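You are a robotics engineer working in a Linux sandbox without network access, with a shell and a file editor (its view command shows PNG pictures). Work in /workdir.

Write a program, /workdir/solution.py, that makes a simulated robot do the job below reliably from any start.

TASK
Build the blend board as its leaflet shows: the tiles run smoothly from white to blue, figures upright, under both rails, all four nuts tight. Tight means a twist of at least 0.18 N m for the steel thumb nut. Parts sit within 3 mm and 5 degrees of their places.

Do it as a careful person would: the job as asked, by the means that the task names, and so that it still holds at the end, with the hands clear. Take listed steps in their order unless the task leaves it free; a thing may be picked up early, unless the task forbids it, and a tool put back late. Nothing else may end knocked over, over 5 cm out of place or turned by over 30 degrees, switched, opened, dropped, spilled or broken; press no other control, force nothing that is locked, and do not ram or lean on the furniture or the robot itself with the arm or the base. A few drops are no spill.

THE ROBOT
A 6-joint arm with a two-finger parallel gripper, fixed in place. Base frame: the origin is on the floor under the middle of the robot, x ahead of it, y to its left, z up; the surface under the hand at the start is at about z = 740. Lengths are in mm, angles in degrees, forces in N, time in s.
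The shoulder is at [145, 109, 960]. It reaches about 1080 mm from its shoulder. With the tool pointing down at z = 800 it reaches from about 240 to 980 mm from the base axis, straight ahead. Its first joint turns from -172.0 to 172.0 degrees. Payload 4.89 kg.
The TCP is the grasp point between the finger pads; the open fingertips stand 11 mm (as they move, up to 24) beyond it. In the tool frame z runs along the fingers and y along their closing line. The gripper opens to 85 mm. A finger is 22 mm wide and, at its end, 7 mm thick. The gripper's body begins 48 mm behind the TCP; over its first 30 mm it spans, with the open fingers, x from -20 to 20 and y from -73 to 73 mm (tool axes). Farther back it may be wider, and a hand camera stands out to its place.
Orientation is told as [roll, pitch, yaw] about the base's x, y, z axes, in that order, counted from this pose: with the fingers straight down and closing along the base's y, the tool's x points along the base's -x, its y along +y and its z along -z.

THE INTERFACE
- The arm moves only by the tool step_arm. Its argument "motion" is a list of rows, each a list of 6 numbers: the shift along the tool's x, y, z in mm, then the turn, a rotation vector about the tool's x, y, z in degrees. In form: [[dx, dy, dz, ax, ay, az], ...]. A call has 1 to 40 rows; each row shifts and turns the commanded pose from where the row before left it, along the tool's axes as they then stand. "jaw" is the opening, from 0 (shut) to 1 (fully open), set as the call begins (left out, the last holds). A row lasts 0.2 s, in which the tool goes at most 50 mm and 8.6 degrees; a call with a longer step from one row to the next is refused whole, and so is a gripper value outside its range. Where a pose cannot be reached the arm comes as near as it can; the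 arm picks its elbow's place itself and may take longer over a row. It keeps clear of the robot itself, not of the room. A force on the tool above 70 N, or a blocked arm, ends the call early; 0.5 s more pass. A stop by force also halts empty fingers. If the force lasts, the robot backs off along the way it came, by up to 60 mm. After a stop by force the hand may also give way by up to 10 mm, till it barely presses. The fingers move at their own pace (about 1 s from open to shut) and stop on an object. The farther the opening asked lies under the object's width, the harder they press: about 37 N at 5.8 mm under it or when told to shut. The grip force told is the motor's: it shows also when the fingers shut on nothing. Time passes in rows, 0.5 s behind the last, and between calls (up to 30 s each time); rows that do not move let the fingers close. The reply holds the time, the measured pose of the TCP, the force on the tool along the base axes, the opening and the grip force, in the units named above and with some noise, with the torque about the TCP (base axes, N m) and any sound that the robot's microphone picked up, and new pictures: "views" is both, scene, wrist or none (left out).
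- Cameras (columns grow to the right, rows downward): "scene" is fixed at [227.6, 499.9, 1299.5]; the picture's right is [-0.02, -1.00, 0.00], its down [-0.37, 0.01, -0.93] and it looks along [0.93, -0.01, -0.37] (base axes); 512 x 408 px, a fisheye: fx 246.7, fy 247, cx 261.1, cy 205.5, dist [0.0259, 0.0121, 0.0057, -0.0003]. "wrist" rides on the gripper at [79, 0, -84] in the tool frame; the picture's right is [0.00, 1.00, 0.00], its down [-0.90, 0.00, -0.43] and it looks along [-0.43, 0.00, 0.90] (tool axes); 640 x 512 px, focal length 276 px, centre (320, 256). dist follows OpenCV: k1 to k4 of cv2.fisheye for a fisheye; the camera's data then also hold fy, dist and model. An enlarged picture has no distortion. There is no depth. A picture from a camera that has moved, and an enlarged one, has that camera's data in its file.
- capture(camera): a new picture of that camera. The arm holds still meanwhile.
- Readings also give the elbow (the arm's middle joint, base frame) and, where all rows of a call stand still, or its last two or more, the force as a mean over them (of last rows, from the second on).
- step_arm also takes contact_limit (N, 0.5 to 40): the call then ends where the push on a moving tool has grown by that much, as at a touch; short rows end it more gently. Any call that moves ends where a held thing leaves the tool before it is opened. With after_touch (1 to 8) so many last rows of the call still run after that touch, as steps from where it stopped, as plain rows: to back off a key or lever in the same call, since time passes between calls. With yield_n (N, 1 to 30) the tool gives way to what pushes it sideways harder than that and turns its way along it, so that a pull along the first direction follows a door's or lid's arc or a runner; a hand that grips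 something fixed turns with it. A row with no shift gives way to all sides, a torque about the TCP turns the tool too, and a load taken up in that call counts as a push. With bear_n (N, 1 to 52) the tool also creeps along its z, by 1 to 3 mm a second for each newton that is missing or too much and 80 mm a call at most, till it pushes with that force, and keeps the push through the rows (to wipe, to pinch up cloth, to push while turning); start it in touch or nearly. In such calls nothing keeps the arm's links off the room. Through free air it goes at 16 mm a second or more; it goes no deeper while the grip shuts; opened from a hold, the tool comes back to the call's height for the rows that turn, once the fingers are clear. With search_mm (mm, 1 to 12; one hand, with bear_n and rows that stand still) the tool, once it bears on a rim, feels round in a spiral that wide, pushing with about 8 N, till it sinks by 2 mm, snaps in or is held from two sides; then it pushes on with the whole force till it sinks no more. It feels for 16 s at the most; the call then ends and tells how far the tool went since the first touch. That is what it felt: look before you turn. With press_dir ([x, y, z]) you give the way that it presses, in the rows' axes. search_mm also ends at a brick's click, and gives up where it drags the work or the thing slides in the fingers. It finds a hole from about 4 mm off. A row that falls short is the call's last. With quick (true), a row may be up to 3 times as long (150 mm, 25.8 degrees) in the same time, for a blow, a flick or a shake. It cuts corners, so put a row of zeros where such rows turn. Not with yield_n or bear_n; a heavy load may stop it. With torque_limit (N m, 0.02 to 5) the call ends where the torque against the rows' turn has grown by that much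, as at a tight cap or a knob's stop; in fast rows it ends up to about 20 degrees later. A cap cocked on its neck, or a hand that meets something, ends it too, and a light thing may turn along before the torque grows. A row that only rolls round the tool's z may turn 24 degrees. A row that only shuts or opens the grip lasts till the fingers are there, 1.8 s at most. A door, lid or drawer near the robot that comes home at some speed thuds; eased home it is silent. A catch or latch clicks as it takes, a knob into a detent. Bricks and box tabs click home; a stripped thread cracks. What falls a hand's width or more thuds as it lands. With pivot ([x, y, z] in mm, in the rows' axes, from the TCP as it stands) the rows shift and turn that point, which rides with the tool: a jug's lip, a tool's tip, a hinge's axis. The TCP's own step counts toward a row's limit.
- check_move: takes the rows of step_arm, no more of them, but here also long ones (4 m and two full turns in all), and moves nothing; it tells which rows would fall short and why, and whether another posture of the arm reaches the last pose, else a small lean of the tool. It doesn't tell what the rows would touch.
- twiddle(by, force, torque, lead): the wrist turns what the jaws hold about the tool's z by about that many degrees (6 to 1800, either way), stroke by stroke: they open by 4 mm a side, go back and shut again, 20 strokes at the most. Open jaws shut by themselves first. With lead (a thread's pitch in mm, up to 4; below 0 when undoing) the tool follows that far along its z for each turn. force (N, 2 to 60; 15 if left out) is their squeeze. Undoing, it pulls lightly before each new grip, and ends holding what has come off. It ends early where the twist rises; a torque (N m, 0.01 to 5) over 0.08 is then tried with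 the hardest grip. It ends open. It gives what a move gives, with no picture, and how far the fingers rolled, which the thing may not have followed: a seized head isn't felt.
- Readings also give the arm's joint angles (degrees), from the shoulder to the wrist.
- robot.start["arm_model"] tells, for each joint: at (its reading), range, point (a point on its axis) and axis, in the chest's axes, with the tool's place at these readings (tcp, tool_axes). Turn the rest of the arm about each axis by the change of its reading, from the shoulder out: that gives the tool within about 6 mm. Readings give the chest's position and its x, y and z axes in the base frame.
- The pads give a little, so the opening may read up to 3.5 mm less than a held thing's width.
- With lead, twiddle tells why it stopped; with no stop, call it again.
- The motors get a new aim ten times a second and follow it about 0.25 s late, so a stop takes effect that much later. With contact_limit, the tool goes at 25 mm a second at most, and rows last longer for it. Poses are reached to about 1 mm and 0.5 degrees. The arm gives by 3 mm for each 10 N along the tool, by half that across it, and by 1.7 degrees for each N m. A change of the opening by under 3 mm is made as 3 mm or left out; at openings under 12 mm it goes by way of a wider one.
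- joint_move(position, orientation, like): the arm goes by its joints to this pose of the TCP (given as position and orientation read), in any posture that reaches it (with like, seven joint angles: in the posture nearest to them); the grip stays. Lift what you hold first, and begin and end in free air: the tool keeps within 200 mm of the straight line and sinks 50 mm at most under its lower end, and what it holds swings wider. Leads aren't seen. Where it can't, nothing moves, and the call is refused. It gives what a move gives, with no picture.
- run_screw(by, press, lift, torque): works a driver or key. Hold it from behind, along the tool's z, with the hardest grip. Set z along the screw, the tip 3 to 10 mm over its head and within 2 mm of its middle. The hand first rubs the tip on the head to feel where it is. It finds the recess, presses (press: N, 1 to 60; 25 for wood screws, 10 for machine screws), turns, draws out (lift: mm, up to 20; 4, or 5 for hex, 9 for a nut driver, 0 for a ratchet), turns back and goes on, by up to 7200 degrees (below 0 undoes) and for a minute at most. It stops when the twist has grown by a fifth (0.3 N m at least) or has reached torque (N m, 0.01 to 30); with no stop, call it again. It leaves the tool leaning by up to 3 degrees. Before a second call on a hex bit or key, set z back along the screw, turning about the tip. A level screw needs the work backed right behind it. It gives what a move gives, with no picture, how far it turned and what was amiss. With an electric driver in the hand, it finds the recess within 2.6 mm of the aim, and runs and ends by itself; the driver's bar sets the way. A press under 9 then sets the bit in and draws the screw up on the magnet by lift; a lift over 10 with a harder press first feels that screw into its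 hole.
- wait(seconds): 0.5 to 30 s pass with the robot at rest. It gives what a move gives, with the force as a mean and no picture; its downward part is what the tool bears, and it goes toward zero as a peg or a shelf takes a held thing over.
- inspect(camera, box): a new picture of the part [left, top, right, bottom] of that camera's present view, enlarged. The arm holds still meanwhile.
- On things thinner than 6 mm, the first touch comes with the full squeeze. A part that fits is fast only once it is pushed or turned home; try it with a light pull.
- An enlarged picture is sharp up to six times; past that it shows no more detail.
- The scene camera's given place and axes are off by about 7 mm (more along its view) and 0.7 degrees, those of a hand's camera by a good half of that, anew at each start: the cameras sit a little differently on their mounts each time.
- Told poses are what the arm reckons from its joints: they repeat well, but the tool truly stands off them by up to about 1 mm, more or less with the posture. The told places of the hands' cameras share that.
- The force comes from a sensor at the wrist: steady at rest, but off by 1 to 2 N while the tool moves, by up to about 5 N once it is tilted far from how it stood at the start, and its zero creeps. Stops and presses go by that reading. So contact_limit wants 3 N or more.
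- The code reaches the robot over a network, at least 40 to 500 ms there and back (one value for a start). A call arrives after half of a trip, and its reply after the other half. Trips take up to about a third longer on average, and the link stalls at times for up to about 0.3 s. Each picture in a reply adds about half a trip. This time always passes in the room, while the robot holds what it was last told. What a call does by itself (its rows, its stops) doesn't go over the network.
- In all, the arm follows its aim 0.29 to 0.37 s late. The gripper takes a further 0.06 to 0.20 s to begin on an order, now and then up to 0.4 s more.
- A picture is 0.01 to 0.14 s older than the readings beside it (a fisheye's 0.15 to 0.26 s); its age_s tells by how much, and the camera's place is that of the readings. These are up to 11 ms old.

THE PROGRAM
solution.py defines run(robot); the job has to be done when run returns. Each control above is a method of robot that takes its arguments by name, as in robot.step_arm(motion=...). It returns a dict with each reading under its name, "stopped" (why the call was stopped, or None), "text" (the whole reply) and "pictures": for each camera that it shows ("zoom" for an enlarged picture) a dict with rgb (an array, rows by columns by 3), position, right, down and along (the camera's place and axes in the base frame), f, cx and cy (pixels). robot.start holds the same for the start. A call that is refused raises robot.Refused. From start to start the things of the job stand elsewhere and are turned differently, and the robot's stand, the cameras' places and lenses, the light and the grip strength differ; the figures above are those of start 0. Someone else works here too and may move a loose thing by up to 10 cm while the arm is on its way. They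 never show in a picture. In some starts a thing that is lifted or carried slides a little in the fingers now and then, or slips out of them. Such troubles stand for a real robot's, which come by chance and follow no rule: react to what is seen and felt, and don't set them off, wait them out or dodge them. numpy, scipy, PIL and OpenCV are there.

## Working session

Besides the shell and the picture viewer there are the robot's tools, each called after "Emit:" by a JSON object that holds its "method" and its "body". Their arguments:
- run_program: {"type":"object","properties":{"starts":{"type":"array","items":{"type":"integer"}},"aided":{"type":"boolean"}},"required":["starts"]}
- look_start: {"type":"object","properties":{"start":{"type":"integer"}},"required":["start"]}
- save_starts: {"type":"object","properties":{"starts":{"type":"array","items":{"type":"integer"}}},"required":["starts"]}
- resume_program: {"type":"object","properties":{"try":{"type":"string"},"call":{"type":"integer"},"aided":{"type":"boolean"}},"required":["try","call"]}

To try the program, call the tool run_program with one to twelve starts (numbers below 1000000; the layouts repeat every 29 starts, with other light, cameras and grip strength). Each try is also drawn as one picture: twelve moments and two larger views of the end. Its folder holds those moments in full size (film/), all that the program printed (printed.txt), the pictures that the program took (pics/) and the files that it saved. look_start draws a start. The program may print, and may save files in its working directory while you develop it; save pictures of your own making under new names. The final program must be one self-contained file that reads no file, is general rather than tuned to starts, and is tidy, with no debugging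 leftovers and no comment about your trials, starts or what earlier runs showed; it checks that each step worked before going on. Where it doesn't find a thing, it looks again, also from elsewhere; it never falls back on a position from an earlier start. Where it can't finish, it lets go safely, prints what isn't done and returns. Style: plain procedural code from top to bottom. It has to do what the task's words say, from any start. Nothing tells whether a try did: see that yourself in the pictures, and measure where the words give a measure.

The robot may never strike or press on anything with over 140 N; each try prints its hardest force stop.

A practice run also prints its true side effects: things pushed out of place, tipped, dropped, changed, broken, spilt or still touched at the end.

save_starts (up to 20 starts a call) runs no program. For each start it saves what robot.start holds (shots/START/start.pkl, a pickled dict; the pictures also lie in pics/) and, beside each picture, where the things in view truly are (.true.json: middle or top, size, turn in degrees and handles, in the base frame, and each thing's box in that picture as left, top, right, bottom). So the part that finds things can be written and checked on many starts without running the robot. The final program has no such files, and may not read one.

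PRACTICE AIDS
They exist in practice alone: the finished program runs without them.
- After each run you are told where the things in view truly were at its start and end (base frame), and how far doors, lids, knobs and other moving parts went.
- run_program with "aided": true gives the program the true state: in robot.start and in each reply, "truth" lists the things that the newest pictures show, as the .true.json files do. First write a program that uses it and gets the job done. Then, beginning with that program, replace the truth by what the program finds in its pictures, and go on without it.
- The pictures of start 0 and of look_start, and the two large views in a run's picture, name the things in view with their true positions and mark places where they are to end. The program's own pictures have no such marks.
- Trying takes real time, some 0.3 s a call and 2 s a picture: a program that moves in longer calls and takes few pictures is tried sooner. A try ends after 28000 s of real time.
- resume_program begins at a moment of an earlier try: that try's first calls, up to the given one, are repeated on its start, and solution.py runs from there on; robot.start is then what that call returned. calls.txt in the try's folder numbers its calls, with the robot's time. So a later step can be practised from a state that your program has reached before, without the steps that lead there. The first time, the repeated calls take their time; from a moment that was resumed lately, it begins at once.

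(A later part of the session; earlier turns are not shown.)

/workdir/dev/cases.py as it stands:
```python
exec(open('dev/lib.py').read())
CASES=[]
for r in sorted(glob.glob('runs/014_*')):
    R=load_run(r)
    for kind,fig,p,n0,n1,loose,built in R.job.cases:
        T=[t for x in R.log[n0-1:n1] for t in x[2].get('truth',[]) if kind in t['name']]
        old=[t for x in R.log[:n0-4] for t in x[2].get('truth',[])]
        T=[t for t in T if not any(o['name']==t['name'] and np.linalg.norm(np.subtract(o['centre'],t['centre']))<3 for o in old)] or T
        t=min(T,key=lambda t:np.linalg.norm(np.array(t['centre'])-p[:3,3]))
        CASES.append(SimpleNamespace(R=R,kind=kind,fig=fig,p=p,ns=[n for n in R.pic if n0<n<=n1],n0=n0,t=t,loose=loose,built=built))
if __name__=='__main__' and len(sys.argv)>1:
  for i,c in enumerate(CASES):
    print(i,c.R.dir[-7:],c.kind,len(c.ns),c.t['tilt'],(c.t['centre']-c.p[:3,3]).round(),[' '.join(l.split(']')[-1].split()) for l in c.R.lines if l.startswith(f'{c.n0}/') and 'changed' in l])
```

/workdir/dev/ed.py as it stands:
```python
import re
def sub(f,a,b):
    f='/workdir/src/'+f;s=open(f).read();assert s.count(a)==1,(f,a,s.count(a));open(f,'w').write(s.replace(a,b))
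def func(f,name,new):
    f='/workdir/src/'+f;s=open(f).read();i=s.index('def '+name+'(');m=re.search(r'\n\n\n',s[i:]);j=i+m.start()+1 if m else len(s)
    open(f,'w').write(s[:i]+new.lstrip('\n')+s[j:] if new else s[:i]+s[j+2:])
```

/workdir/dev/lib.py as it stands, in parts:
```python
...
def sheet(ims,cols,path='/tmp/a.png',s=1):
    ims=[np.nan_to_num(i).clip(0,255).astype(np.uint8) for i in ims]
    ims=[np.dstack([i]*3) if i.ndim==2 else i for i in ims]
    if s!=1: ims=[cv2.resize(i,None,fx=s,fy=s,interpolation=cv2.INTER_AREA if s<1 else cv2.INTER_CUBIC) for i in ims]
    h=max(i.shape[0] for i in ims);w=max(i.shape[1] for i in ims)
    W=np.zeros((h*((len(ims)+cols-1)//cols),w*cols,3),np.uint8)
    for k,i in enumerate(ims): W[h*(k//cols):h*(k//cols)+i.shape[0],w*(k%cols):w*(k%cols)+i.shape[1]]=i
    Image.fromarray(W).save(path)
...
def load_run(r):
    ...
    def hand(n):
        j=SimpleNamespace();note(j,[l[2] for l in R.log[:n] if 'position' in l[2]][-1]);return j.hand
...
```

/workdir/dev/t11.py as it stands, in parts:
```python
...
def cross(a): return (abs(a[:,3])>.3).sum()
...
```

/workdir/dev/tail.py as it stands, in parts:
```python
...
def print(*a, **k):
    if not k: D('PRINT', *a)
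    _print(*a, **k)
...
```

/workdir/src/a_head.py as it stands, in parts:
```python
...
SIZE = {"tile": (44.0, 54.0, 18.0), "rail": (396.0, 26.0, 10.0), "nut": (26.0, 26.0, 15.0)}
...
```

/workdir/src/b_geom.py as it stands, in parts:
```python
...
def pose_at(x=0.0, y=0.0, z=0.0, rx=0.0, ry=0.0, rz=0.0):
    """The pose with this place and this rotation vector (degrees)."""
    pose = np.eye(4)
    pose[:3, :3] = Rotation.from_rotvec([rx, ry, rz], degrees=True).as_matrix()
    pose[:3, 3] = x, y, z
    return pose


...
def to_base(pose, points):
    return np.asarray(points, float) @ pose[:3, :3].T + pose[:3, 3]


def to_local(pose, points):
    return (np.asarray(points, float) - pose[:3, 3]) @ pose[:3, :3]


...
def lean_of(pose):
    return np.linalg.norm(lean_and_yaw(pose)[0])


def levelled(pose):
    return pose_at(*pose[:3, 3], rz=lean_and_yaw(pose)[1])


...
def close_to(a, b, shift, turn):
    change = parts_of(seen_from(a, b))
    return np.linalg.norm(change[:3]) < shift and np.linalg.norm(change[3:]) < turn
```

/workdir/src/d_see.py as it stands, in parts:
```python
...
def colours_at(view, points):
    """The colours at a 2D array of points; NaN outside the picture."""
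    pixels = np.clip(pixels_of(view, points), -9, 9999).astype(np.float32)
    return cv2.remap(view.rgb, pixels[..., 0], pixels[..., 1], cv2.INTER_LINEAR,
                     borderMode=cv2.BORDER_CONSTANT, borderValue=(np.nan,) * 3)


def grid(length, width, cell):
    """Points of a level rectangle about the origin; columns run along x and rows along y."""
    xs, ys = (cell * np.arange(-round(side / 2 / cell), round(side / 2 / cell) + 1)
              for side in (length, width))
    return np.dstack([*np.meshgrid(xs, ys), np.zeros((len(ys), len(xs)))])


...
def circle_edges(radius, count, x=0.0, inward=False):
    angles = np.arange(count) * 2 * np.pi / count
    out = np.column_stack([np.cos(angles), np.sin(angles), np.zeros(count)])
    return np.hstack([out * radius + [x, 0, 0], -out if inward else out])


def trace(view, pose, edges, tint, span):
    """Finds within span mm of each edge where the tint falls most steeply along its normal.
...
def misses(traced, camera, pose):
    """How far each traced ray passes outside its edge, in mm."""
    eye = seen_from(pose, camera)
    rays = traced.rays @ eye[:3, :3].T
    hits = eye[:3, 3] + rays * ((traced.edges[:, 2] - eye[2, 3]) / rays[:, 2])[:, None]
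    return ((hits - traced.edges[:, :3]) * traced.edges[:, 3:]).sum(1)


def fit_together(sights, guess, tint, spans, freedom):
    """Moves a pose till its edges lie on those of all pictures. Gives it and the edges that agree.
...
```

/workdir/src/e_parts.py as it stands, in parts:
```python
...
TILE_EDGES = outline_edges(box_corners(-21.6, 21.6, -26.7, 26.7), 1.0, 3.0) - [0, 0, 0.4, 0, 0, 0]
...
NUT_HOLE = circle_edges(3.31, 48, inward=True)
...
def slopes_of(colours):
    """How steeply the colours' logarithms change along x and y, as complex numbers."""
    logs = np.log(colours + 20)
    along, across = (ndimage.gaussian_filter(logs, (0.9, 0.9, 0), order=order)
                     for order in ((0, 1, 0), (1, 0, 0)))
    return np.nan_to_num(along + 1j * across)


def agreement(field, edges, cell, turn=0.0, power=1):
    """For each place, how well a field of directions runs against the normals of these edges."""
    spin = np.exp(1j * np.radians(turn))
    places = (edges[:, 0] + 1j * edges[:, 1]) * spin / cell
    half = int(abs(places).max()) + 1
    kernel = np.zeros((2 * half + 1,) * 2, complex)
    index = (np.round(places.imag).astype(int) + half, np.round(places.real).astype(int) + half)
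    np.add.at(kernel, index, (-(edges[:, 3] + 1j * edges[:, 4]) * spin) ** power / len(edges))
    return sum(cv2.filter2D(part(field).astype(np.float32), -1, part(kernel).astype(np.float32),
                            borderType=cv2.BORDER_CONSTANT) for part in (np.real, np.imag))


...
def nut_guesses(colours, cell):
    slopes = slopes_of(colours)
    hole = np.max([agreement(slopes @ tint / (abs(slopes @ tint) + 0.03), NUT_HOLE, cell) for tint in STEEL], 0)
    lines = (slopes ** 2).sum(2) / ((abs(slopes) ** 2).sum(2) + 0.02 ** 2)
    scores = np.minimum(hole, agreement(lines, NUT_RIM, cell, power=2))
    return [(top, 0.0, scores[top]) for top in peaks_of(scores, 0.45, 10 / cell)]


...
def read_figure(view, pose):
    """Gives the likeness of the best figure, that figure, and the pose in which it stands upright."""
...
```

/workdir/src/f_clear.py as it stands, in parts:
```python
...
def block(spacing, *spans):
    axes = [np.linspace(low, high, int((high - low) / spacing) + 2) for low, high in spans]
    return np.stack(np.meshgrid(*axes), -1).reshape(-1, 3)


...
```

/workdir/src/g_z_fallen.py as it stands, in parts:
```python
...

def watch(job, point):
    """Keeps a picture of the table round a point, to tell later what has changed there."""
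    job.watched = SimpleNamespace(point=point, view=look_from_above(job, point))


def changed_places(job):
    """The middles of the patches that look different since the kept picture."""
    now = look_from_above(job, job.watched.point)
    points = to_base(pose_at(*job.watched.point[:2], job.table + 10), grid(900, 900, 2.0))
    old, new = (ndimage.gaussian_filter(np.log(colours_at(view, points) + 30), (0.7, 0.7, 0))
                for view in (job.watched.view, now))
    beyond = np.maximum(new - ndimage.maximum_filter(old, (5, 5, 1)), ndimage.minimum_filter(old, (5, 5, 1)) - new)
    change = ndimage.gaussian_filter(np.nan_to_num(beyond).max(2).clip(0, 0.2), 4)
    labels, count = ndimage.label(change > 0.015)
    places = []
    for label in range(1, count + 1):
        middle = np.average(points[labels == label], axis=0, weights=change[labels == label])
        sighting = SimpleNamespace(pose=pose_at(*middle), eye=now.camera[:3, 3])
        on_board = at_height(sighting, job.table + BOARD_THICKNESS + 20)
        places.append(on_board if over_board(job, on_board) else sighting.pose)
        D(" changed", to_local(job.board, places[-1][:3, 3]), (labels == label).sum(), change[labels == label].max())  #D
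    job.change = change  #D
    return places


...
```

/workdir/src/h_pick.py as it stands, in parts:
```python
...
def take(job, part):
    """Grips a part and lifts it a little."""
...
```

```bash
cd /workdir; python3 - <<'E'
import sys;sys.path.insert(0,'dev')
from ed import *
sub('g_z_fallen.py','''    beyond = np''','''    new -= np.nanmedian(new - old, axis=(0, 1))
    beyond = np''')
sub('g_z_fallen.py',"np.nan_to_num(beyond).max(2).clip(0, 0.2), 4)","(np.nan_to_num(beyond).max(2) - 0.05).clip(0, 0.2), 4)")
sub('g_z_fallen.py',"change > 0.015","change > 0.01")
E
cat > dev/t6.py <<'E'
exec(open('dev/cases.py').read())
L=[]
def D(*a): L.append(a)
ims=[]
for i,c in enumerate(CASES):
    R=c.R;caps=[n for n in R.pic if R.log[n-1][0]=='capture' and n<c.n0 and close_to(R.hand(n),R.hand(c.n0),3,1)]
    old,now=R.view(caps[-1]),R.view(c.n0);j=R.job
    w=now.camera[:3,:3]@[0,(170-256)/276,1];pt=now.camera[:3,3]+w*(740-now.camera[2,3])/w[2]
    j.watched=SimpleNamespace(point=pt,view=old);look_from_above=lambda *a:now;L.clear()
    P=changed_places(j)
    print(i,c.kind,[(int(np.linalg.norm((p[:3,3]-c.t['centre'])[:2])),int(l[2]),round(float(l[3]),2)) for p,l in zip(P,L)])
    if i in (0,8,14,24): ims+=[old.rgb,now.rgb,cv2.resize(j.change*2500,(512,512))]
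sheet(ims,3,s=.55)
E
python3 dev/t6.py
```

```text
0 tile [(2, 1856, 0.2), (329, 1583, 0.19), (779, 331, 0.04)]
1 tile [(282, 1537, 0.19), (1, 1895, 0.2)]
2 tile [(15, 1545, 0.17), (394, 1552, 0.19), (617, 36, 0.02), (602, 12, 0.01)]
3 tile [(529, 1182, 0.04), (7, 1793, 0.2), (420, 1566, 0.18)]
4 nut [(553, 2236, 0.05), (429, 16, 0.01), (5, 781, 0.13), (271, 597, 0.15), (455, 425, 0.07), (648, 438, 0.05), (664, 4136, 0.19), (545, 63, 0.01)]
5 nut [(299, 543, 0.14), (6, 565, 0.13)]
6 nut [(345, 97, 0.02), (2, 698, 0.18)]
7 tile [(7, 1904, 0.2), (382, 15, 0.01), (388, 1542, 0.19), (482, 37, 0.01), (554, 40, 0.01), (739, 613, 0.06)]
8 tile [(519, 21, 0.01), (219, 1409, 0.18), (1, 1759, 0.2)]
9 tile [(5, 1930, 0.2), (708, 42, 0.02), (711, 96, 0.02)]
10 tile [(7, 1838, 0.2), (417, 18, 0.01), (439, 36, 0.01), (464, 50, 0.02), (519, 61, 0.02), (426, 1657, 0.19), (548, 29, 0.01)]
11 nut [(363, 513, 0.14), (499, 4, 0.01), (1, 577, 0.15)]
12 nut [(391, 76, 0.01), (303, 13, 0.01), (2, 682, 0.16)]
13 nut [(13, 564, 0.1), (76, 98, 0.02), (220, 58, 0.01), (65, 26, 0.01), (137, 32, 0.01)]
14 nut [(284, 56, 0.02), (5, 801, 0.18), (285, 64, 0.02), (330, 5, 0.01), (615, 309, 0.06)]
15 tile [(4, 1597, 0.19), (311, 21, 0.01), (330, 1581, 0.2)]
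16 tile [(189, 1602, 0.18), (5, 1850, 0.2)]Traceback (most recent call last):
  File "/workdir/dev/t6.py", line 7, in <module>
    old,now=R.view(caps[-1]),R.view(c.n0);j=R.job
                   ~~~~^^^^
IndexError: list index out of range
```

```bash
cd /workdir; sed -i 's/R.hand(c.n0),3,1)/R.hand(c.n0),8,3)/; s/if i in (0,8,14,24)/if i in (4,13,17,24)/; s/print(i,c.kind,/i>15 and print(i,c.kind,parts_of(seen_from(R.hand(caps[-1]),R.hand(c.n0))).round(1),/' dev/t6.py; python3 dev/t6.py
```

```text
16 tile [ 0.1 -0.2  0.8 -0.  -0.1 -0.1] [(189, 1602, 0.18), (5, 1850, 0.2)]
17 tile [-2.9  0.7 -0.9  0.2 -0.3  0.3] [(10, 2441, 0.19), (338, 64, 0.01), (403, 1632, 0.19)]
18 tile [-0.   0.6 -0.6  0.1 -0.  -0.2] [(5, 2036, 0.2), (374, 58, 0.02), (441, 1586, 0.19)]
19 nut [-1.2  0.8  1.1  0.   0.1 -0.3] [(17, 335, 0.07), (359, 513, 0.12)]
20 nut [ 2.8  0.4  0.6 -0.   0.6 -0.1] [(427, 534, 0.15), (574, 30, 0.01), (491, 30, 0.02), (3, 812, 0.18), (462, 34, 0.02), (472, 131, 0.05)]
21 nut [ 0.9 -0.1  0.4  0.1  0.3 -0.1] [(148, 8, 0.01), (2, 610, 0.15)]
22 nut [-0.3 -0.5 -0.6 -0.   0.1  0. ] [(4, 683, 0.18), (452, 521, 0.14)]
23 tile [ 1.5 -0.8 -0.3  0.1 -0.2 -0.1] [(2, 1779, 0.2), (332, 1609, 0.2)]
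24 tile [-0.3 -0.9  0.3 -0.1  0.1 -0.3] [(730, 39, 0.02), (715, 6, 0.01), (276, 1534, 0.19), (2, 1552, 0.2), (491, 162, 0.02), (575, 3, 0.01)]
25 tile [-2.1  1.4 -0.9 -0.6  0.3  0.4] [(3, 1961, 0.17), (223, 1595, 0.19), (392, 277, 0.06), (483, 388, 0.05)]
26 tile [-1.5 -0.7 -0.5 -0.3  0.2  0.2] [(4, 2052, 0.2), (528, 1595, 0.2)]
27 nut [ 0.6 -2.5 -1.1  0.   0.2 -0.3] [(2, 836, 0.15), (290, 488, 0.12)]
28 nut [ 2.1 -0.3  1.  -0.1  0.2  0.1] [(384, 36207, 0.2), (4, 644, 0.17), (359, 835, 0.08), (426, 608, 0.07)]
29 nut [ 0.8 -1.2 -0.3  0.3 -0.2  0.1] [(394, 525, 0.14), (2, 640, 0.15), (542, 41, 0.02)]
30 nut [-0.6 -0.9 -0.2 -0.1 -0.2  0.1] [(4, 628, 0.17), (279, 320, 0.03)]
31 tile [ 0.4  1.1 -0.9  0.1 -0.3 -0.1] [(10, 1509, 0.11), (236, 1518, 0.2), (421, 7, 0.01)]
32 tile [ 0.  -0.3 -0.   0.  -0.  -0.4] [(442, 102, 0.02), (146, 1503, 0.19), (5, 1876, 0.18), (501, 75, 0.02), (542, 68, 0.03), (523, 39, 0.02), (484, 14, 0.01)]
33 tile [-0.5  1.7  0.7  0.   0.1  0.6] [(4, 1705, 0.2), (230, 1764, 0.18), (480, 160, 0.02), (527, 1838, 0.09), (562, 540, 0.07), (692, 63, 0.03)]
34 tile [-0.1  0.  -0.2 -0.2 -0.3 -0.1] [(3, 1844, 0.2), (404, 1592, 0.2), (438, 45, 0.01)]
35 nut [ 0.8  0.9 -0.  -0.  -0.  -0.2] [(409, 557, 0.15), (15, 197, 0.04)]
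36 nut [ 0.1 -0.5  0.2  0.4  0.   0.2] [(287, 144, 0.02), (3, 668, 0.17)]
37 nut [-0.3  0.2 -0.4 -0.  -0.1 -0.2] [(2, 643, 0.15), (542, 18, 0.01)]
38 nut [-0.2 -1.1  0.4 -0.5 -0.3  0.2] [(3, 760, 0.18), (100, 164, 0.03), (456, 165, 0.03)]
```

View /tmp/a.png

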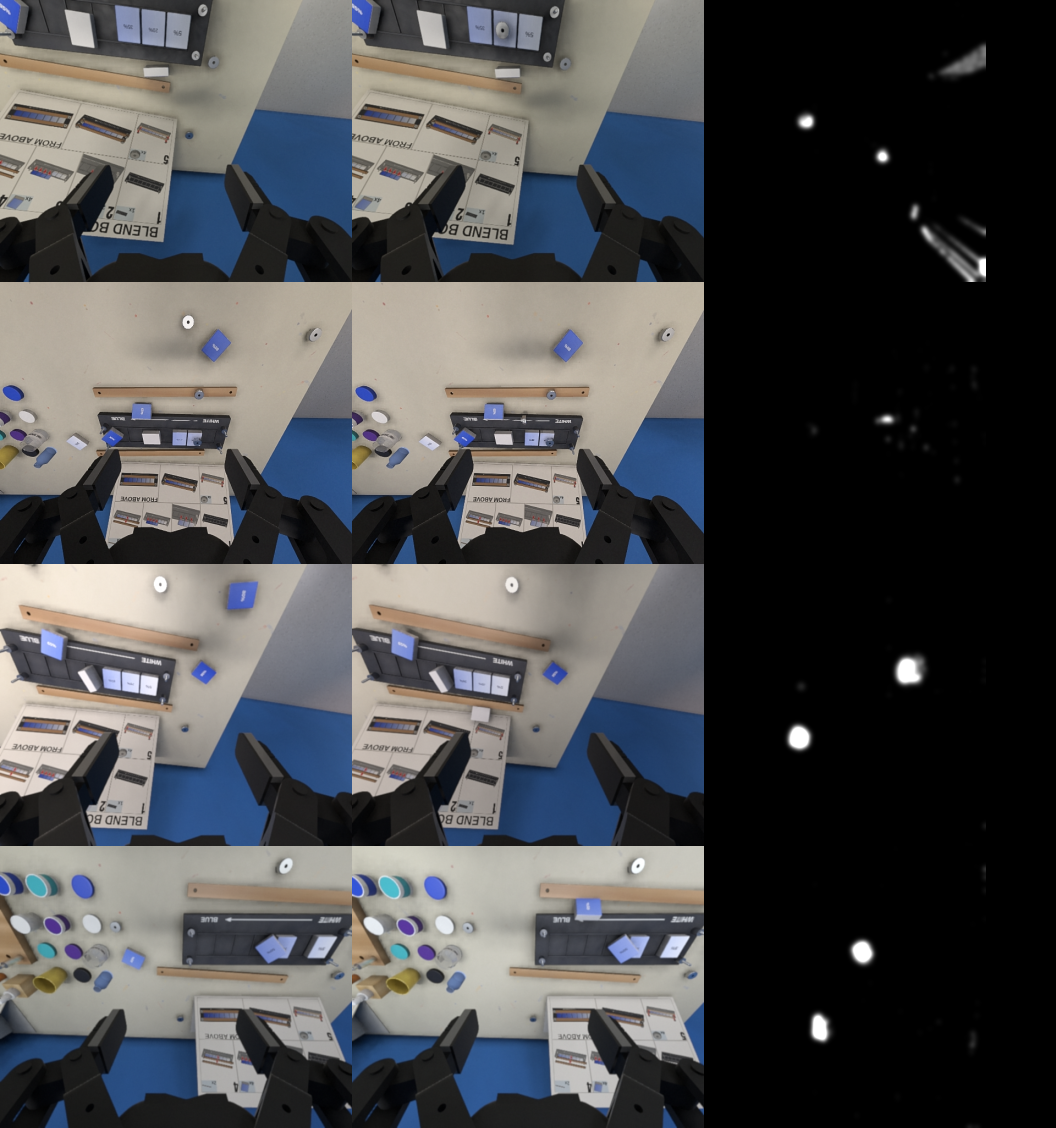

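```bash
cd /workdir; cat > dev/t1.py <<'E'
exec(open('dev/cases.py').read())
ims=[]
for i in (13,21,36,37,15):
    c=CASES[i]
    for n in c.ns:
        v=c.R.view(n);s=pose_at(*c.t['centre']);s[:3,:3]=v.camera[:3,:3];k=50 if c.kind=='nut' else 100
        ims.append(colours_at(v,to_base(s,grid(k,k,k/230))))
sheet(ims,6)
E
python3 dev/t1.py
```

```text
(no output)
```

View /tmp/a.png

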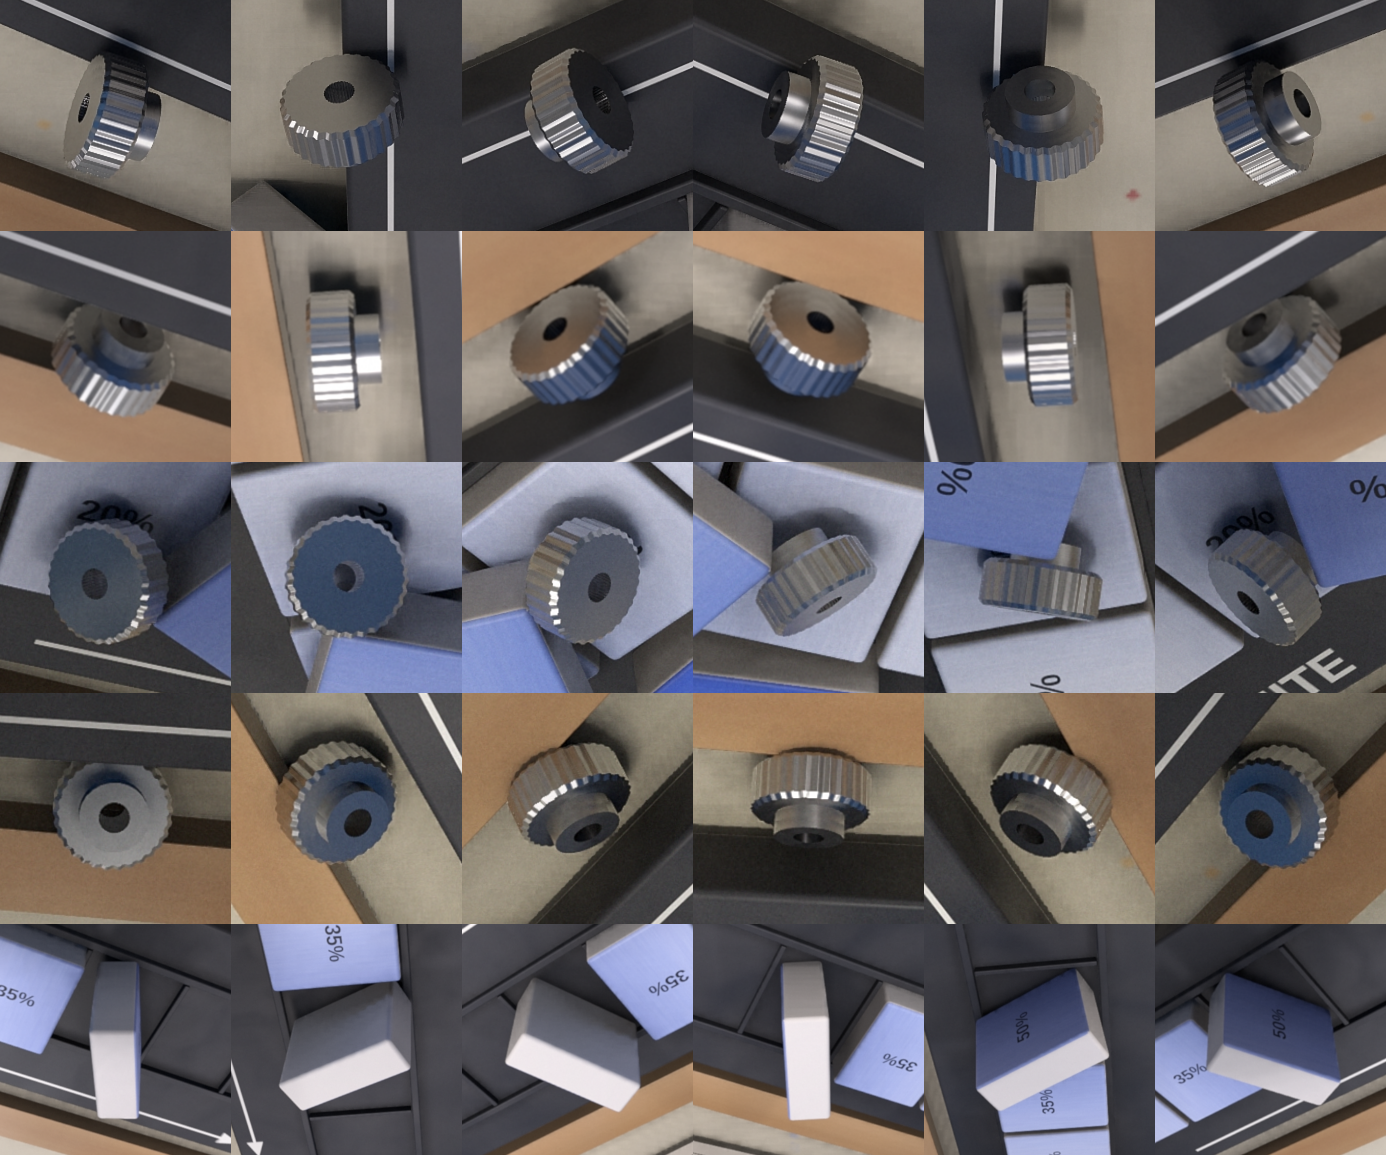

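```bash
cd /workdir; cat >> src/g_z_fallen.py <<'E'


def edges_shown(kind, pose, view):
    """The edges that a view shows of a tile or nut in any pose; None if it sees the faces too slantingly."""
    eye = to_local(pose, view.camera[:3, 3])
    eye /= np.linalg.norm(eye)
    if abs(eye[2]) < 0.25:
        return None
    (outline, marks), (far_outline, _) = FACES[kind][::1 if eye[2] > 0 else -1]
    return np.vstack([outline, *marks, far_outline[far_outline[:, 3:] @ eye > 0.15]])


def flattened(edges, pose, screen, eye):
    """Edges of a part as they appear from the eye on the plane of a screen."""
    eye = to_local(screen, eye)
    ends = []
    for points in (edges[:, :3], edges[:, :3] + np.cross(edges[:, 3:], [0, 0, 1])):
        rays = to_local(screen, to_base(pose, points)) - eye
        ends.append(eye - rays * eye[2] / rays[:, 2:])
    normals = np.cross(ends[1] - ends[0], [0, 0, 1])
    return np.hstack([ends[0], normals / np.linalg.norm(normals, axis=1, keepdims=True)])


def attitudes(kind):
    """Turns that come near every way in which a tile's outline or a nut can lie."""
    for tilt in range(0, 91 if kind == "tile" else 181, 15):
        for way in np.linspace(0, 360, max(1, round(24 * np.sin(np.radians(tilt)))), endpoint=False):
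            for yaw in range(0, 180, 10) if kind == "tile" else (0,):
                yield pose_at(rz=way) @ pose_at(ry=tilt) @ pose_at(rz=yaw)


def likely_poses(views, kind, place, others):
    """The poses near a place, but not at these other parts, in which a tile or nut suits the views best."""
    cell, size, middle = (2.0, 170, 9.0) if kind == "tile" else (1.2, 110, 7.5)
    points = to_base(place, block(cell, (-30, 30), (-30, 30), (-24, 30)))
    for other in others:
        points = points[np.linalg.norm(points - to_base(other.pose, [0, 0, -middle]), axis=1) > 10]
    screens = []
    for view in views:
        screen = np.c_[view.camera[:, :3], place[:, 3]]
        lines = lines_of(slopes_of(colours_at(view, to_base(screen, grid(size, size, cell)))))
        spots = flattened(np.c_[points, np.ones((len(points), 3))], np.eye(4), screen, view.camera[:3, 3])
        columns, rows = np.round(spots[:, :2] / cell + len(lines) // 2).astype(int).clip(0, len(lines) - 1).T
        screens.append((view, screen, lines, rows * len(lines) + columns))
    found = []
    for attitude in attitudes(kind):
        lying = attitude @ pose_at(z=middle)
        pose, total, count = pose_at(*place[:3, 3]) @ lying, np.zeros(len(points), np.float32), 1
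        for view, screen, lines, cells in screens:
            edges = edges_shown(kind, pose, view)
            if edges is not None:
                total += agreement(lines, flattened(edges, pose, screen, view.camera[:3, 3]), cell, power=2).take(cells)
                count += 1
        found.append((total.max() / count, pose_at(*points[total.argmax()]) @ lying))
    return [pose for _, pose in sorted(found, key=lambda item: -item[0])[:8]]


def fallen_part(views, kind, place, others):
    """The tile or nut that lies near a place, however it has fallen, or None."""
    fits = []
    for guess in likely_poses(views, kind, place, others):
        sights = [(view, edges_shown(kind, guess, view)) for view in views]
        sights = [(view, edges) for view, edges in sights if edges is not None]
        if len(sights) > 1:
            pose, agreeing = fit_together(sights, guess, None, (3.0, 2.0, 1.5, 1.5), (5, 5, 5, 10, 10, 10 * (kind == "tile")))
            fits.append((len(agreeing) / sum(len(edges) for _, edges in sights), pose))
    share, pose = max(fits, key=lambda fitted: fitted[0], default=(0, None))
    D(" fallen", [fitted[0] for fitted in fits], [lean_of(fitted[1]) for fitted in fits])  #D
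    if share < 0.45:
        return None
    figure = None
    if kind == "tile":
        faces = [pose, pose @ pose_at(z=-SIZE["tile"][2], ry=180)]
        likeness, figure, pose = max((read_figure(view, face) for view in views for face in faces
                                      if to_local(face, view.camera[:3, 3])[2] > 0), key=lambda reading: reading[0])
        D(" figure", likeness, figure)  #D
        if likeness < 0.7:
            figure, pose = None, max(faces, key=lean_of)
    return SimpleNamespace(kind=kind, pose=pose, figure=figure)
E
python3 - <<'E'
import sys;sys.path.insert(0,'dev')
from ed import *
sub('e_parts.py','''def agreement(''','''def lines_of(slopes):
    """The directions of the edges in any colour, as complex numbers with doubled angles."""
    return (slopes ** 2).sum(2) / ((abs(slopes) ** 2).sum(2) + 0.02 ** 2)


def agreement(''')
sub('e_parts.py','''    lines = (slopes ** 2).sum(2) / ((abs(slopes) ** 2).sum(2) + 0.02 ** 2)
    scores = np.minimum(hole, agreement(lines, ''','''    scores = np.minimum(hole, agreement(lines_of(slopes), ''')
sub('g_z_fallen.py','''def watch(''','''def sunk(edges, depth):
    return edges - [0, 0, depth, 0, 0, 0]


# The top and the underside of a part: each face's outline, and the edges within it.
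FACES = {"tile": [(TILE_EDGES[::2], []), (sunk(TILE_EDGES[::2], 17.2), [])],
         "nut": [(sunk(circle_edges(12.3, 48), 0.4), [NUT_HOLE]),
                 (sunk(circle_edges(12.3, 48), 9.1), [sunk(NUT_HOLE[::2], 15), sunk(circle_edges(7.2, 36), 15)])]}


def watch(''')
E
cat > dev/t7.py <<'E'
exec(open('dev/cases.py').read().split("if __name__")[0])
def D(*a): print('    ',*[np.round(x,2) if isinstance(x,(list,float,np.floating)) else x for x in a])
ims=[]
for i in eval(sys.argv[1]):
    c=CASES[i];views=[c.R.view(n) for n in c.ns];t0=time.time()
    p=fallen_part(views,c.kind,c.p,[o for o in c.loose+c.built if o.kind==c.kind])
    print(i,c.kind,c.fig,c.t['tilt'],p and (p.figure,round(lean_of(p.pose)),(to_base(p.pose,[0,0,-SIZE[c.kind][2]/2])-c.t['centre']).round(1)),round(time.time()-t0),flush=True)
E
python3 dev/t7.py "(4,5,12,13,19,20,21,28,35,36,37,38,6,11,14,22)" > /tmp/o1 & python3 dev/t7.py "(1,15,16,23,31,32,0,8)" >/tmp/o2; wait; cat /tmp/o1 /tmp/o2
```

```text
      fallen [0.65 0.65 0.65 0.65 0.65 0.65 0.65 0.65] [1.23 1.04 1.14 1.38 1.5  1.29 0.78 2.69]
4 nut None 0 (None, 1, array([-0.5,  0.3,  1.1])) 3
      fallen [0.61 0.6  0.61 0.61 0.61 0.6  0.61 0.61] [1.35 1.57 1.61 1.47 1.08 1.37 1.14 1.86]
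5 nut None 0 (None, 1, array([ 0.1, -0.3,  1.2])) 3
      fallen [0.63 0.63 0.63 0.63 0.62 0.63 0.63 0.64] [0.86 0.78 0.61 0.52 1.04 0.98 0.89 0.96]
12 nut None 0 (None, 1, array([-0.9,  0.3,  0.8])) 3
      fallen [0.24 0.21 0.59 0.17 0.21 0.59 0.54 0.19] [ 74.1  101.74  91.38 101.05  76.14  91.21  91.16 108.35]
13 nut None 90 (None, 91, array([-0.6, -0.5,  0.2])) 3
      fallen [0.62 0.62 0.62 0.62 0.62 0.62 0.62 0.63] [0.67 0.86 0.89 0.74 0.72 0.62 0.61 1.05]
19 nut None 0 (None, 1, array([ 0.2, -1.5,  1.2])) 3
      fallen [0.61 0.61 0.61 0.61 0.61 0.62 0.61 0.33] [  0.36   0.47   0.25   0.35   0.38   0.54   0.44 177.5 ]
20 nut None 0 (None, 1, array([ 0.2, -0.9,  1. ])) 3
      fallen [0.48 0.46 0.47 0.35 0.49 0.25 0.15 0.26] [ 90.3   89.43  90.28  92.36  91.63  79.6  107.33 179.47]
21 nut None 90 (None, 92, array([-0.2, -0.7,  0.6])) 3
      fallen [0.56 0.55 0.57 0.56 0.56 0.56 0.56 0.35] [  2.28   2.36   2.37   2.15   2.21   2.15   2.45 177.22]
28 nut None 0 (None, 2, array([-0.9,  0.1,  0. ])) 3
      fallen [0.63 0.63 0.63 0.63 0.64 0.64 0.64 0.64] [2.04 1.99 1.95 2.06 2.1  2.03 2.25 2.08]
35 nut None 0 (None, 2, array([-0.3, -0.7,  0.4])) 3
      fallen [0.58 0.52 0.53 0.36 0.54 0.56 0.37 0.51] [45.36 43.38 47.65 34.92 46.83 45.2  33.74 47.32]
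36 nut None 46 (None, 45, array([-0.5, -0.2,  0.2])) 3
      fallen [0.59 0.59 0.47 0.59 0.43 0.42 0.64 0.57] [152.62 152.59  45.03 152.56  37.2   49.47 152.36  34.85]
37 nut None 151 (None, 152, array([-0.9, -0.4, -0.3])) 3
      fallen [0.63 0.63 0.62 0.62 0.63 0.63 0.63 0.63] [1.74 1.74 1.53 1.59 1.78 1.7  1.84 1.65]
38 nut None 0 (None, 2, array([-0.3, -0.6,  0.6])) 3
      fallen [0.23 0.19 0.19 0.24 0.2  0.21 0.21 0.27] [ 49.63 120.8   92.21  55.7  138.48  61.27 119.05  44.6 ]
6 nut None 0 None 3
      fallen [0.19 0.15 0.23 0.17 0.25 0.3  0.18 0.2 ] [ 71.58  75.13 110.67 106.76  71.85 102.5  104.75 111.19]
11 nut None 0 None 3
      fallen [0.3  0.32 0.2  0.27 0.3  0.34 0.21 0.34] [ 31.29  53.32  74.08  51.72 120.68  52.4   89.58  58.26]
14 nut None 0 None 3
      fallen [0.24 0.24 0.17 0.16 0.12 0.14 0.2  0.17] [ 55.54  54.72  80.03  59.23  88.62 107.66  44.04  39.3 ]
22 nut None 180 None 3
      fallen [0.63 0.71 0.71 0.6  0.21 0.6  0.7  0.26] [37.26 37.88 37.83 37.25 13.9  37.22 37.87 36.39]
      figure 0.97 65
1 tile 65 38 (65, 38, array([-0.2,  0.2,  0.4])) 16
      fallen [0.71 0.72 0.7  0.71 0.71 0.68 0.72 0.71] [92.33 87.68 86.64 92.32 87.68 86.65 92.33 87.66]
      figure 0.95 50
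15 tile 50 88 (50, 88, array([ 0.4, -1.4,  0.6])) 15
      fallen [0.74 0.73 0.72 0.69 0.72 0.7  0.71 0.73] [5.25 5.28 5.33 5.76 5.33 5.78 5.35 5.33]
      figure 0.94 65
16 tile 65 5 (65, 5, array([-0.1, -1.2,  0.1])) 15
      fallen [0.69 0.59 0.71 0.61 0.64 0.63 0.63 0.23] [24.7  24.28 24.72 24.3  24.39 24.36 24.89 13.47]
      figure 0.97 50
23 tile 50 25 (50, 25, array([-1.3, -0.3, -0.5])) 15
      fallen [0.71 0.7  0.69 0.7  0.7  0.51 0.7  0.71] [1.05 1.08 1.06 1.06 1.04 2.04 1.04 1.06]
      figure 0.97 50
31 tile 50 0 (50, 1, array([-1. , -0.4, -0.3])) 14
      fallen [0.69 0.7  0.68 0.71 0.69 0.26 0.69 0.68] [0.35 0.42 0.4  0.4  0.39 9.72 0.4  0.39]
      figure 0.97 65
32 tile 65 0 (65, 0, array([-0.9, -0.8, -0.4])) 14
      fallen [0.15 0.12 0.14 0.19 0.12 0.14 0.17 0.24] [72.37 72.29 75.73 70.48 73.43 74.5  73.32 53.32]
0 tile 50 180 None 14
      fallen [0.27 0.23 0.2  0.25 0.25 0.23 0.24 0.25] [14.   30.17 15.35 45.7  27.1  47.09 53.   29.25]
8 tile 65 43 None 15
```

```bash
cd /workdir; cat > dev/t8.py <<'E'
exec(open('dev/cases.py').read().split("if __name__")[0])
def D(*a): pass
S=[]
for i in (4,5,12,13,19,20,21,28,35,36,37,38):
    c=CASES[i];views=[c.R.view(n) for n in c.ns]
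    p=fallen_part(views,c.kind,c.p,[]).pose
    if c.t['tilt']==0: p=levelled(p)
    for v in views:
        e=to_local(p,v.camera[:3,3]);e/=np.linalg.norm(e)
        if abs(e[2])>.25: S.append((v,p,e))
def scan(name,sel,near,Rs,Zs):
    print(name,Zs)
    for r in Rs:
        row=[]
        for z in Zs:
            a=t=0
            for v,p,e in S:
                if not sel(e): continue
                E=sunk(circle_edges(r,48),z)
                if near: E=E[E[:,3:]@e>.15]
                if len(E)<3: continue
                tr=trace(v,p,E,None,1.5);a+=(abs(misses(tr,v.camera,p))<.4).sum();t+=len(E)
            row.append(a/t)
        print(r,np.array(row))
scan('top rim',lambda e:e[2]>0,0,(11.8,12,12.2,12.4,12.6),(0,.2,.4,.6,.8))
scan('low rim near',lambda e:e[2]>0,1,(12,12.2,12.4,12.6,12.8),(8,8.4,8.8,9.2,9.6))
scan('low rim',lambda e:e[2]<0,0,(11.8,12,12.2,12.4,12.6),(8.4,8.8,9.2,9.6))
scan('boss',lambda e:e[2]<0,0,(6.8,7,7.2,7.4),(14.6,15,15.4))
E
python3 dev/t8.py
```

```text
top rim (0, 0.2, 0.4, 0.6, 0.8)
11.8 [0.59 0.51 0.38 0.27 0.18]
12 [0.61 0.53 0.4  0.26 0.18]
12.2 [0.53 0.5  0.42 0.33 0.23]
12.4 [0.4  0.42 0.44 0.43 0.37]
12.6 [0.29 0.35 0.44 0.5  0.53]
low rim near (8, 8.4, 8.8, 9.2, 9.6)
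12 [0.06 0.05 0.05 0.08 0.28]
12.2 [0.05 0.05 0.08 0.23 0.54]
12.4 [0.06 0.08 0.19 0.49 0.75]
12.6 [0.1  0.19 0.42 0.74 0.79]
12.8 [0.22 0.4  0.69 0.81 0.64]
low rim (8.4, 8.8, 9.2, 9.6)
11.8 [0.26 0.23 0.22 0.32]
12 [0.28 0.3  0.26 0.32]
12.2 [0.3  0.35 0.34 0.3 ]
12.4 [0.32 0.4  0.38 0.27]
12.6 [0.3  0.43 0.48 0.28]
boss (14.6, 15, 15.4)
6.8 [0.2  0.22 0.2 ]
7 [0.26 0.44 0.27]
7.2 [0.35 0.61 0.39]
7.4 [0.41 0.67 0.52]
```

```bash
cd /workdir; cat > dev/t1.py <<'E'
exec(open('dev/lib.py').read())
for r in ('012_start9','012_start10','012_start3'):
  R=load_run(r)
  for i,l in enumerate(R.log):
    if l[0]=='twiddle' and (l[2]['stopped'] or l[2]['fingers rolled']%30):
        p=np.array(l[2]['position'])
        f=lambda k:min([t for t in R.log[k][2]['truth'] if 'nut' in t['name']],key=lambda t:np.linalg.norm(t['centre']-p))
        b=lambda k:[(t['centre'][:2],t['yaw']) for t in R.log[k][2]['truth'] if t['name']=='blend board']
        print(r,i+1,bool(l[2]['stopped']),l[2]['fingers rolled'],l[2]['strokes'],f(i-2)['yaw'],f(i+1)['yaw'],f(i+1)['centre'],b(i+1))
E
python3 dev/t1.py; ls runs/012_start9; tail -5 runs/012_start9/calls.txt
```

```text
012_start9 326 True 797.0 8 15.0 -53.0 [846.0, 157.0, 798.0] [([804.0, -25.0], -90.0)]
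012_start9 367 True 20.0 2 -44.0 -73.0 [848.0, -207.0, 798.0] [([804.0, -26.0], -90.0)]
012_start9 395 False 826.0 7 45.0 -9.0 [773.0, 156.0, 798.0] [([803.0, -25.0], -90.0)]
012_start9 398 True 1.0 2 -9.0 -9.0 [773.0, 156.0, 798.0] [([803.0, -25.0], -90.0)]
012_start9 431 True 204.0 4 15.0 171.0 [775.0, -208.0, 798.0] [([803.0, -25.0], -90.0)]
012_start9 439 True 43.0 2 -52.0 -53.0 [845.0, 157.0, 798.0] [([803.0, -25.0], -90.0)]
012_start9 447 True 183.0 5 -73.0 -77.0 [847.0, -207.0, 798.0] [([803.0, -25.0], -90.0)]
012_start9 455 True 21.0 2 -9.0 -10.0 [773.0, 156.0, 798.0] [([803.0, -25.0], -90.0)]
012_start9 463 True 255.0 4 171.0 175.0 [775.0, -208.0, 798.0] [([803.0, -25.0], -90.0)]
012_start10 329 False 823.0 7 172.0 118.0 [906.0, 122.0, 798.0] [([863.0, -60.0], -90.0)]
012_start10 332 True 0.0 2 118.0 118.0 [906.0, 122.0, 798.0] [([863.0, -60.0], -90.0)]
012_start10 362 True 19.0 2 135.0 109.0 [906.0, -242.0, 798.0] [([863.0, -60.0], -90.0)]
012_start10 407 True 36.0 2 148.0 124.0 [834.0, 122.0, 798.0] [([863.0, -60.0], -90.0)]
012_start10 479 True 18.0 2 45.0 12.0 [834.0, -242.0, 798.0] [([863.0, -60.0], -90.0)]
012_start10 487 True 16.0 2 118.0 118.0 [906.0, 122.0, 798.0] [([863.0, -60.0], -90.0)]
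012_start10 495 True 253.0 7 109.0 113.0 [905.0, -242.0, 798.0] [([863.0, -60.0], -90.0)]
012_start10 503 True 0.0 2 124.0 123.0 [834.0, 122.0, 798.0] [([863.0, -60.0], -90.0)]
012_start10 511 True 0.0 2 13.0 11.0 [833.0, -242.0, 798.0] [([863.0, -60.0], -90.0)]
012_start3 280 True 767.0 7 15.0 -42.0 [818.0, 128.0, 798.0] [([771.0, -53.0], -91.0)]
012_start3 312 True 9.0 2 -16.0 -37.0 [810.0, -236.0, 798.0] [([771.0, -53.0], -91.0)]
012_start3 341 True 768.0 7 -47.0 -106.0 [745.0, 130.0, 798.0] [([771.0, -53.0], -91.0)]
012_start3 399 True 18.0 2 -76.0 -103.0 [738.0, -234.0, 798.0] [([771.0, -53.0], -91.0)]
012_start3 407 True 0.0 2 -42.0 -44.0 [817.0, 128.0, 798.0] [([771.0, -53.0], -91.0)]
012_start3 415 True 0.0 2 -37.0 -41.0 [810.0, -236.0, 798.0] [([771.0, -53.0], -91.0)]
012_start3 423 True 0.0 2 -106.0 -108.0 [745.0, 130.0, 798.0] [([771.0, -53.0], -91.0)]
012_start3 431 True 0.0 2 -103.0 -112.0 [738.0, -234.0, 798.0] [([771.0, -53.0], -91.0)]
calls.txt
data.pkl
film
film.png
log.txt
pics
printed.txt
solution.py
464 1591.2 s inspect
465 1593.8 s step_arm
466 1597.4 s step_arm
467 1598.9 s step_arm
468 1598.9 s capture
```

```bash
cd /workdir; cat > solution.py <<'E'
import numpy as np
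def run(robot):
    def show(r):
        p=np.array(r['position']);t=min([t for t in r['truth'] if 'nut' in t['name']],key=lambda t:np.linalg.norm(t['centre']-p))
        return f"{r['orientation'][2]:.0f}/{t['yaw']:.0f}/{r['wrist_torque'][2]}"
    r=robot.step_arm(motion=[[0]*6]*6,jaw=0.15,views='wrist');o=[show(r)]
    for d,n in ((-4,12),(4,20),(-4,10)):
        for k in range(n):
            o.append(show(robot.step_arm(motion=[[0,0,0,0,0,d]]+[[0]*6],views='wrist')))
        print(' '.join(o));o=[]
    print(robot.twiddle(by=360,lead=1,torque=0.3)['text'][:900])
E
```

```text
(no output)
```

Emit:
{"method": "resume_program", "body": {"try": "012_start9", "call": 463, "aided": true}}

```text
start 9: the program ran to its end; ended at 1653 s after 44 calls; force stops 0; side effects: none; picture: runs/015_start9/film.png
truly, at the start (base frame, mm): blend board middle [804.0, -26.0, 772.0], turned -90.0 degrees; canvas tile middle [930.0, -349.0, 749.0], turned 98.0 degrees; canvas tile middle [490.0, 168.0, 749.0], turned 133.0 degrees; canvas tile middle [701.0, -365.0, 749.0], turned -1.0 degrees; canvas tile middle [1026.0, 290.0, 749.0], turned -16.0 degrees; canvas tile middle [837.0, -338.0, 749.0], turned 50.0 degrees; canvas tile middle [783.0, 340.0, 749.0], turned 41.0 degrees; canvas tile middle [837.0, 229.0, 749.0], turned 91.0 degrees; clamp rail middle [931.0, -48.0, 745.0], turned 94.0 degrees; clamp rail middle [659.0, 15.0, 745.0], turned 101.0 degrees; steel thumb nut middle [519.0, 260.0, 747.0], turned 32.0 degrees; steel thumb nut middle [773.0, 240.0, 747.0], turned 51.0 degrees; steel thumb nut middle [928.0, -283.0, 747.0], turned -42.0 degrees
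truly, at the end (base frame, mm): blend board middle [803.0, -25.0, 772.0], turned -90.0 degrees; canvas tile middle [809.0, 116.0, 771.0], turned -90.0 degrees; canvas tile middle [810.0, 69.0, 771.0], turned -90.0 degrees; canvas tile middle [810.0, 22.0, 771.0], turned -90.0 degrees; canvas tile middle [810.0, -26.0, 771.0], turned -90.0 degrees; canvas tile middle [810.0, -72.0, 771.0], turned -90.0 degrees; canvas tile middle [810.0, -119.0, 771.0], turned -90.0 degrees; canvas tile middle [810.0, -167.0, 771.0], turned -90.0 degrees; clamp rail middle [846.0, -25.0, 785.0], turned 90.0 degrees; clamp rail middle [775.0, -26.0, 785.0], turned 90.0 degrees; steel thumb nut middle [847.0, -207.0, 798.0], turned -77.0 degrees; steel thumb nut middle [775.0, -208.0, 798.0], turned 172.0 degrees; white pot lid middle [781.0, -436.0, 746.0], turned -90.0 degrees; small retarder jar middle [857.0, -436.0, 771.0], turned -90.0 degrees; blue pot lid middle [705.0, -436.0, 746.0], turned -90.0 degrees; small mist bottle middle [933.0, -436.0, 777.0], turned -90.0 degrees
-82/175/0.04 -79/175/-0.15 -75/179/-0.06 -71/-177/-0.06 -67/-173/-0.03 -62/-169/-0.01 -58/-165/-0.02 -54/-161/-0.01 -50/-157/0.0 -47/-153/0.0 -42/-149/0.01 -38/-145/0.0 -34/-141/0.0
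-38/-145/0.01 -42/-149/0.05 -46/-153/0.01 -50/-157/0.04 -54/-161/0.06 -58/-165/0.08 -62/-168/0.08 -66/-173/0.07 -70/-176/0.11 -74/-179/0.16 -78/178/0.16 -82/176/0.22 -86/173/0.29 -90/172/0.22 -94/172/0.21 -98/172/0.18 -102/172/0.13 -106/172/0.09 -110/172/0.09 -114/172/0.19
-111/172/-0.17 -107/176/-0.17 -103/179/-0.1 -99/-176/-0.06 -95/-172/-0.03 -91/-168/-0.03 -86/-164/-0.01 -83/-160/-0.02 -78/-156/0.01 -74/-152/0.0
t: 1652.9
position: [774.7, -206.8, 818.8]
orientation: [0.0, 0.3, -56.9]
force: [0.4, -0.1, 0.3]
mean force: [0.21, 0.09, 0.32]
wrist_torque: [0.01, 0.04, 0.02]
grip_width: 38.8
grip_force: 0.0
joint angles: [-26.6, 44.4, 0.0, 76.8, 120.9, 89.8, 30.3]
elbow: [329.1, -126.8, 1264.1]
chest position: [-0.1, -0.1, 960.1]
chest axes: [[1.0, 0.0, 0.0], [0.0, 1.0, 0.0], [0.0, 0.0, 1.0]]
fingers rolled: 29.0
strokes: 2
stopped: the twist at the wrist rose to the torque asked for
```

```bash
cd /workdir; cat > dev/t1.py <<'E'
exec(open('dev/lib.py').read())
G={}
for r in sorted(glob.glob('runs/01[1234]_*')):
  R=load_run(r)
  G[r[14:]]=round(max(l[2].get('grip_force',0) for l in R.log))
print(G); print(R.job.arm); m=R.start['arm_model'];print(m['range']);print(np.array(m['point']),m['tcp'])
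E
python3 dev/t1.py; cat runs/01[1234]*/log.txt | awk '$2=="take"{for(i=1;i<NF;i++) if($i=="lean") print $3,$(i+1)}' | sort | uniq -c
```

```text
{'1': 27, '11': 29, '19': 37, '22': 28, '24': 36, '5': 45, '10': 30, '3': 40, '4': 32, '6': 35, '7': 24, '8': 37, '9': 22, '12': 22, '13': 34, '15': 22, '16': 29, '17': 37, '18': 40, '20': 24, '21': 40, '23': 23, '25': 20, '26': 23}
namespace(shoulder=array([ 60.2,   0. , 960.1]), offset=np.float64(133.77896999999996), span=np.float64(816.980714556785), wrist=np.float64(100.01444999999997), hand=np.float64(242.03134))
[[-170.0, 170.0], [-95.0, 112.0], [0.0, 0.0], [2.0, 164.0], [-66.0, 273.0], [-170.0, 170.0], [-175.0, 175.0]]
[[ 60.    0.    0. ]
 [-56.7  73.7   0. ]
 [-56.7  73.7   0. ]
 [ 99.8  76.1 416.3]
 [301.  395.  309.2]
 [193.6 462.8 309.2]
 [247.1 547.3 209.2]] [247.2, 547.3, 67.2]
     89 nut 0.00
      1 nut 16.0
      2 nut 24.0
      1 nut 32.0
      1 nut 40.0
      1 nut 48.0
      2 nut 8.00
     38 rail 0.00
      5 rail 2.00
      2 rail 4.00
      3 rail 6.00
    131 tile 0.00
      6 tile 16.0
      4 tile 24.0
      4 tile 32.0
      1 tile 40.0
      1 tile 56
      7 tile 8.00
```

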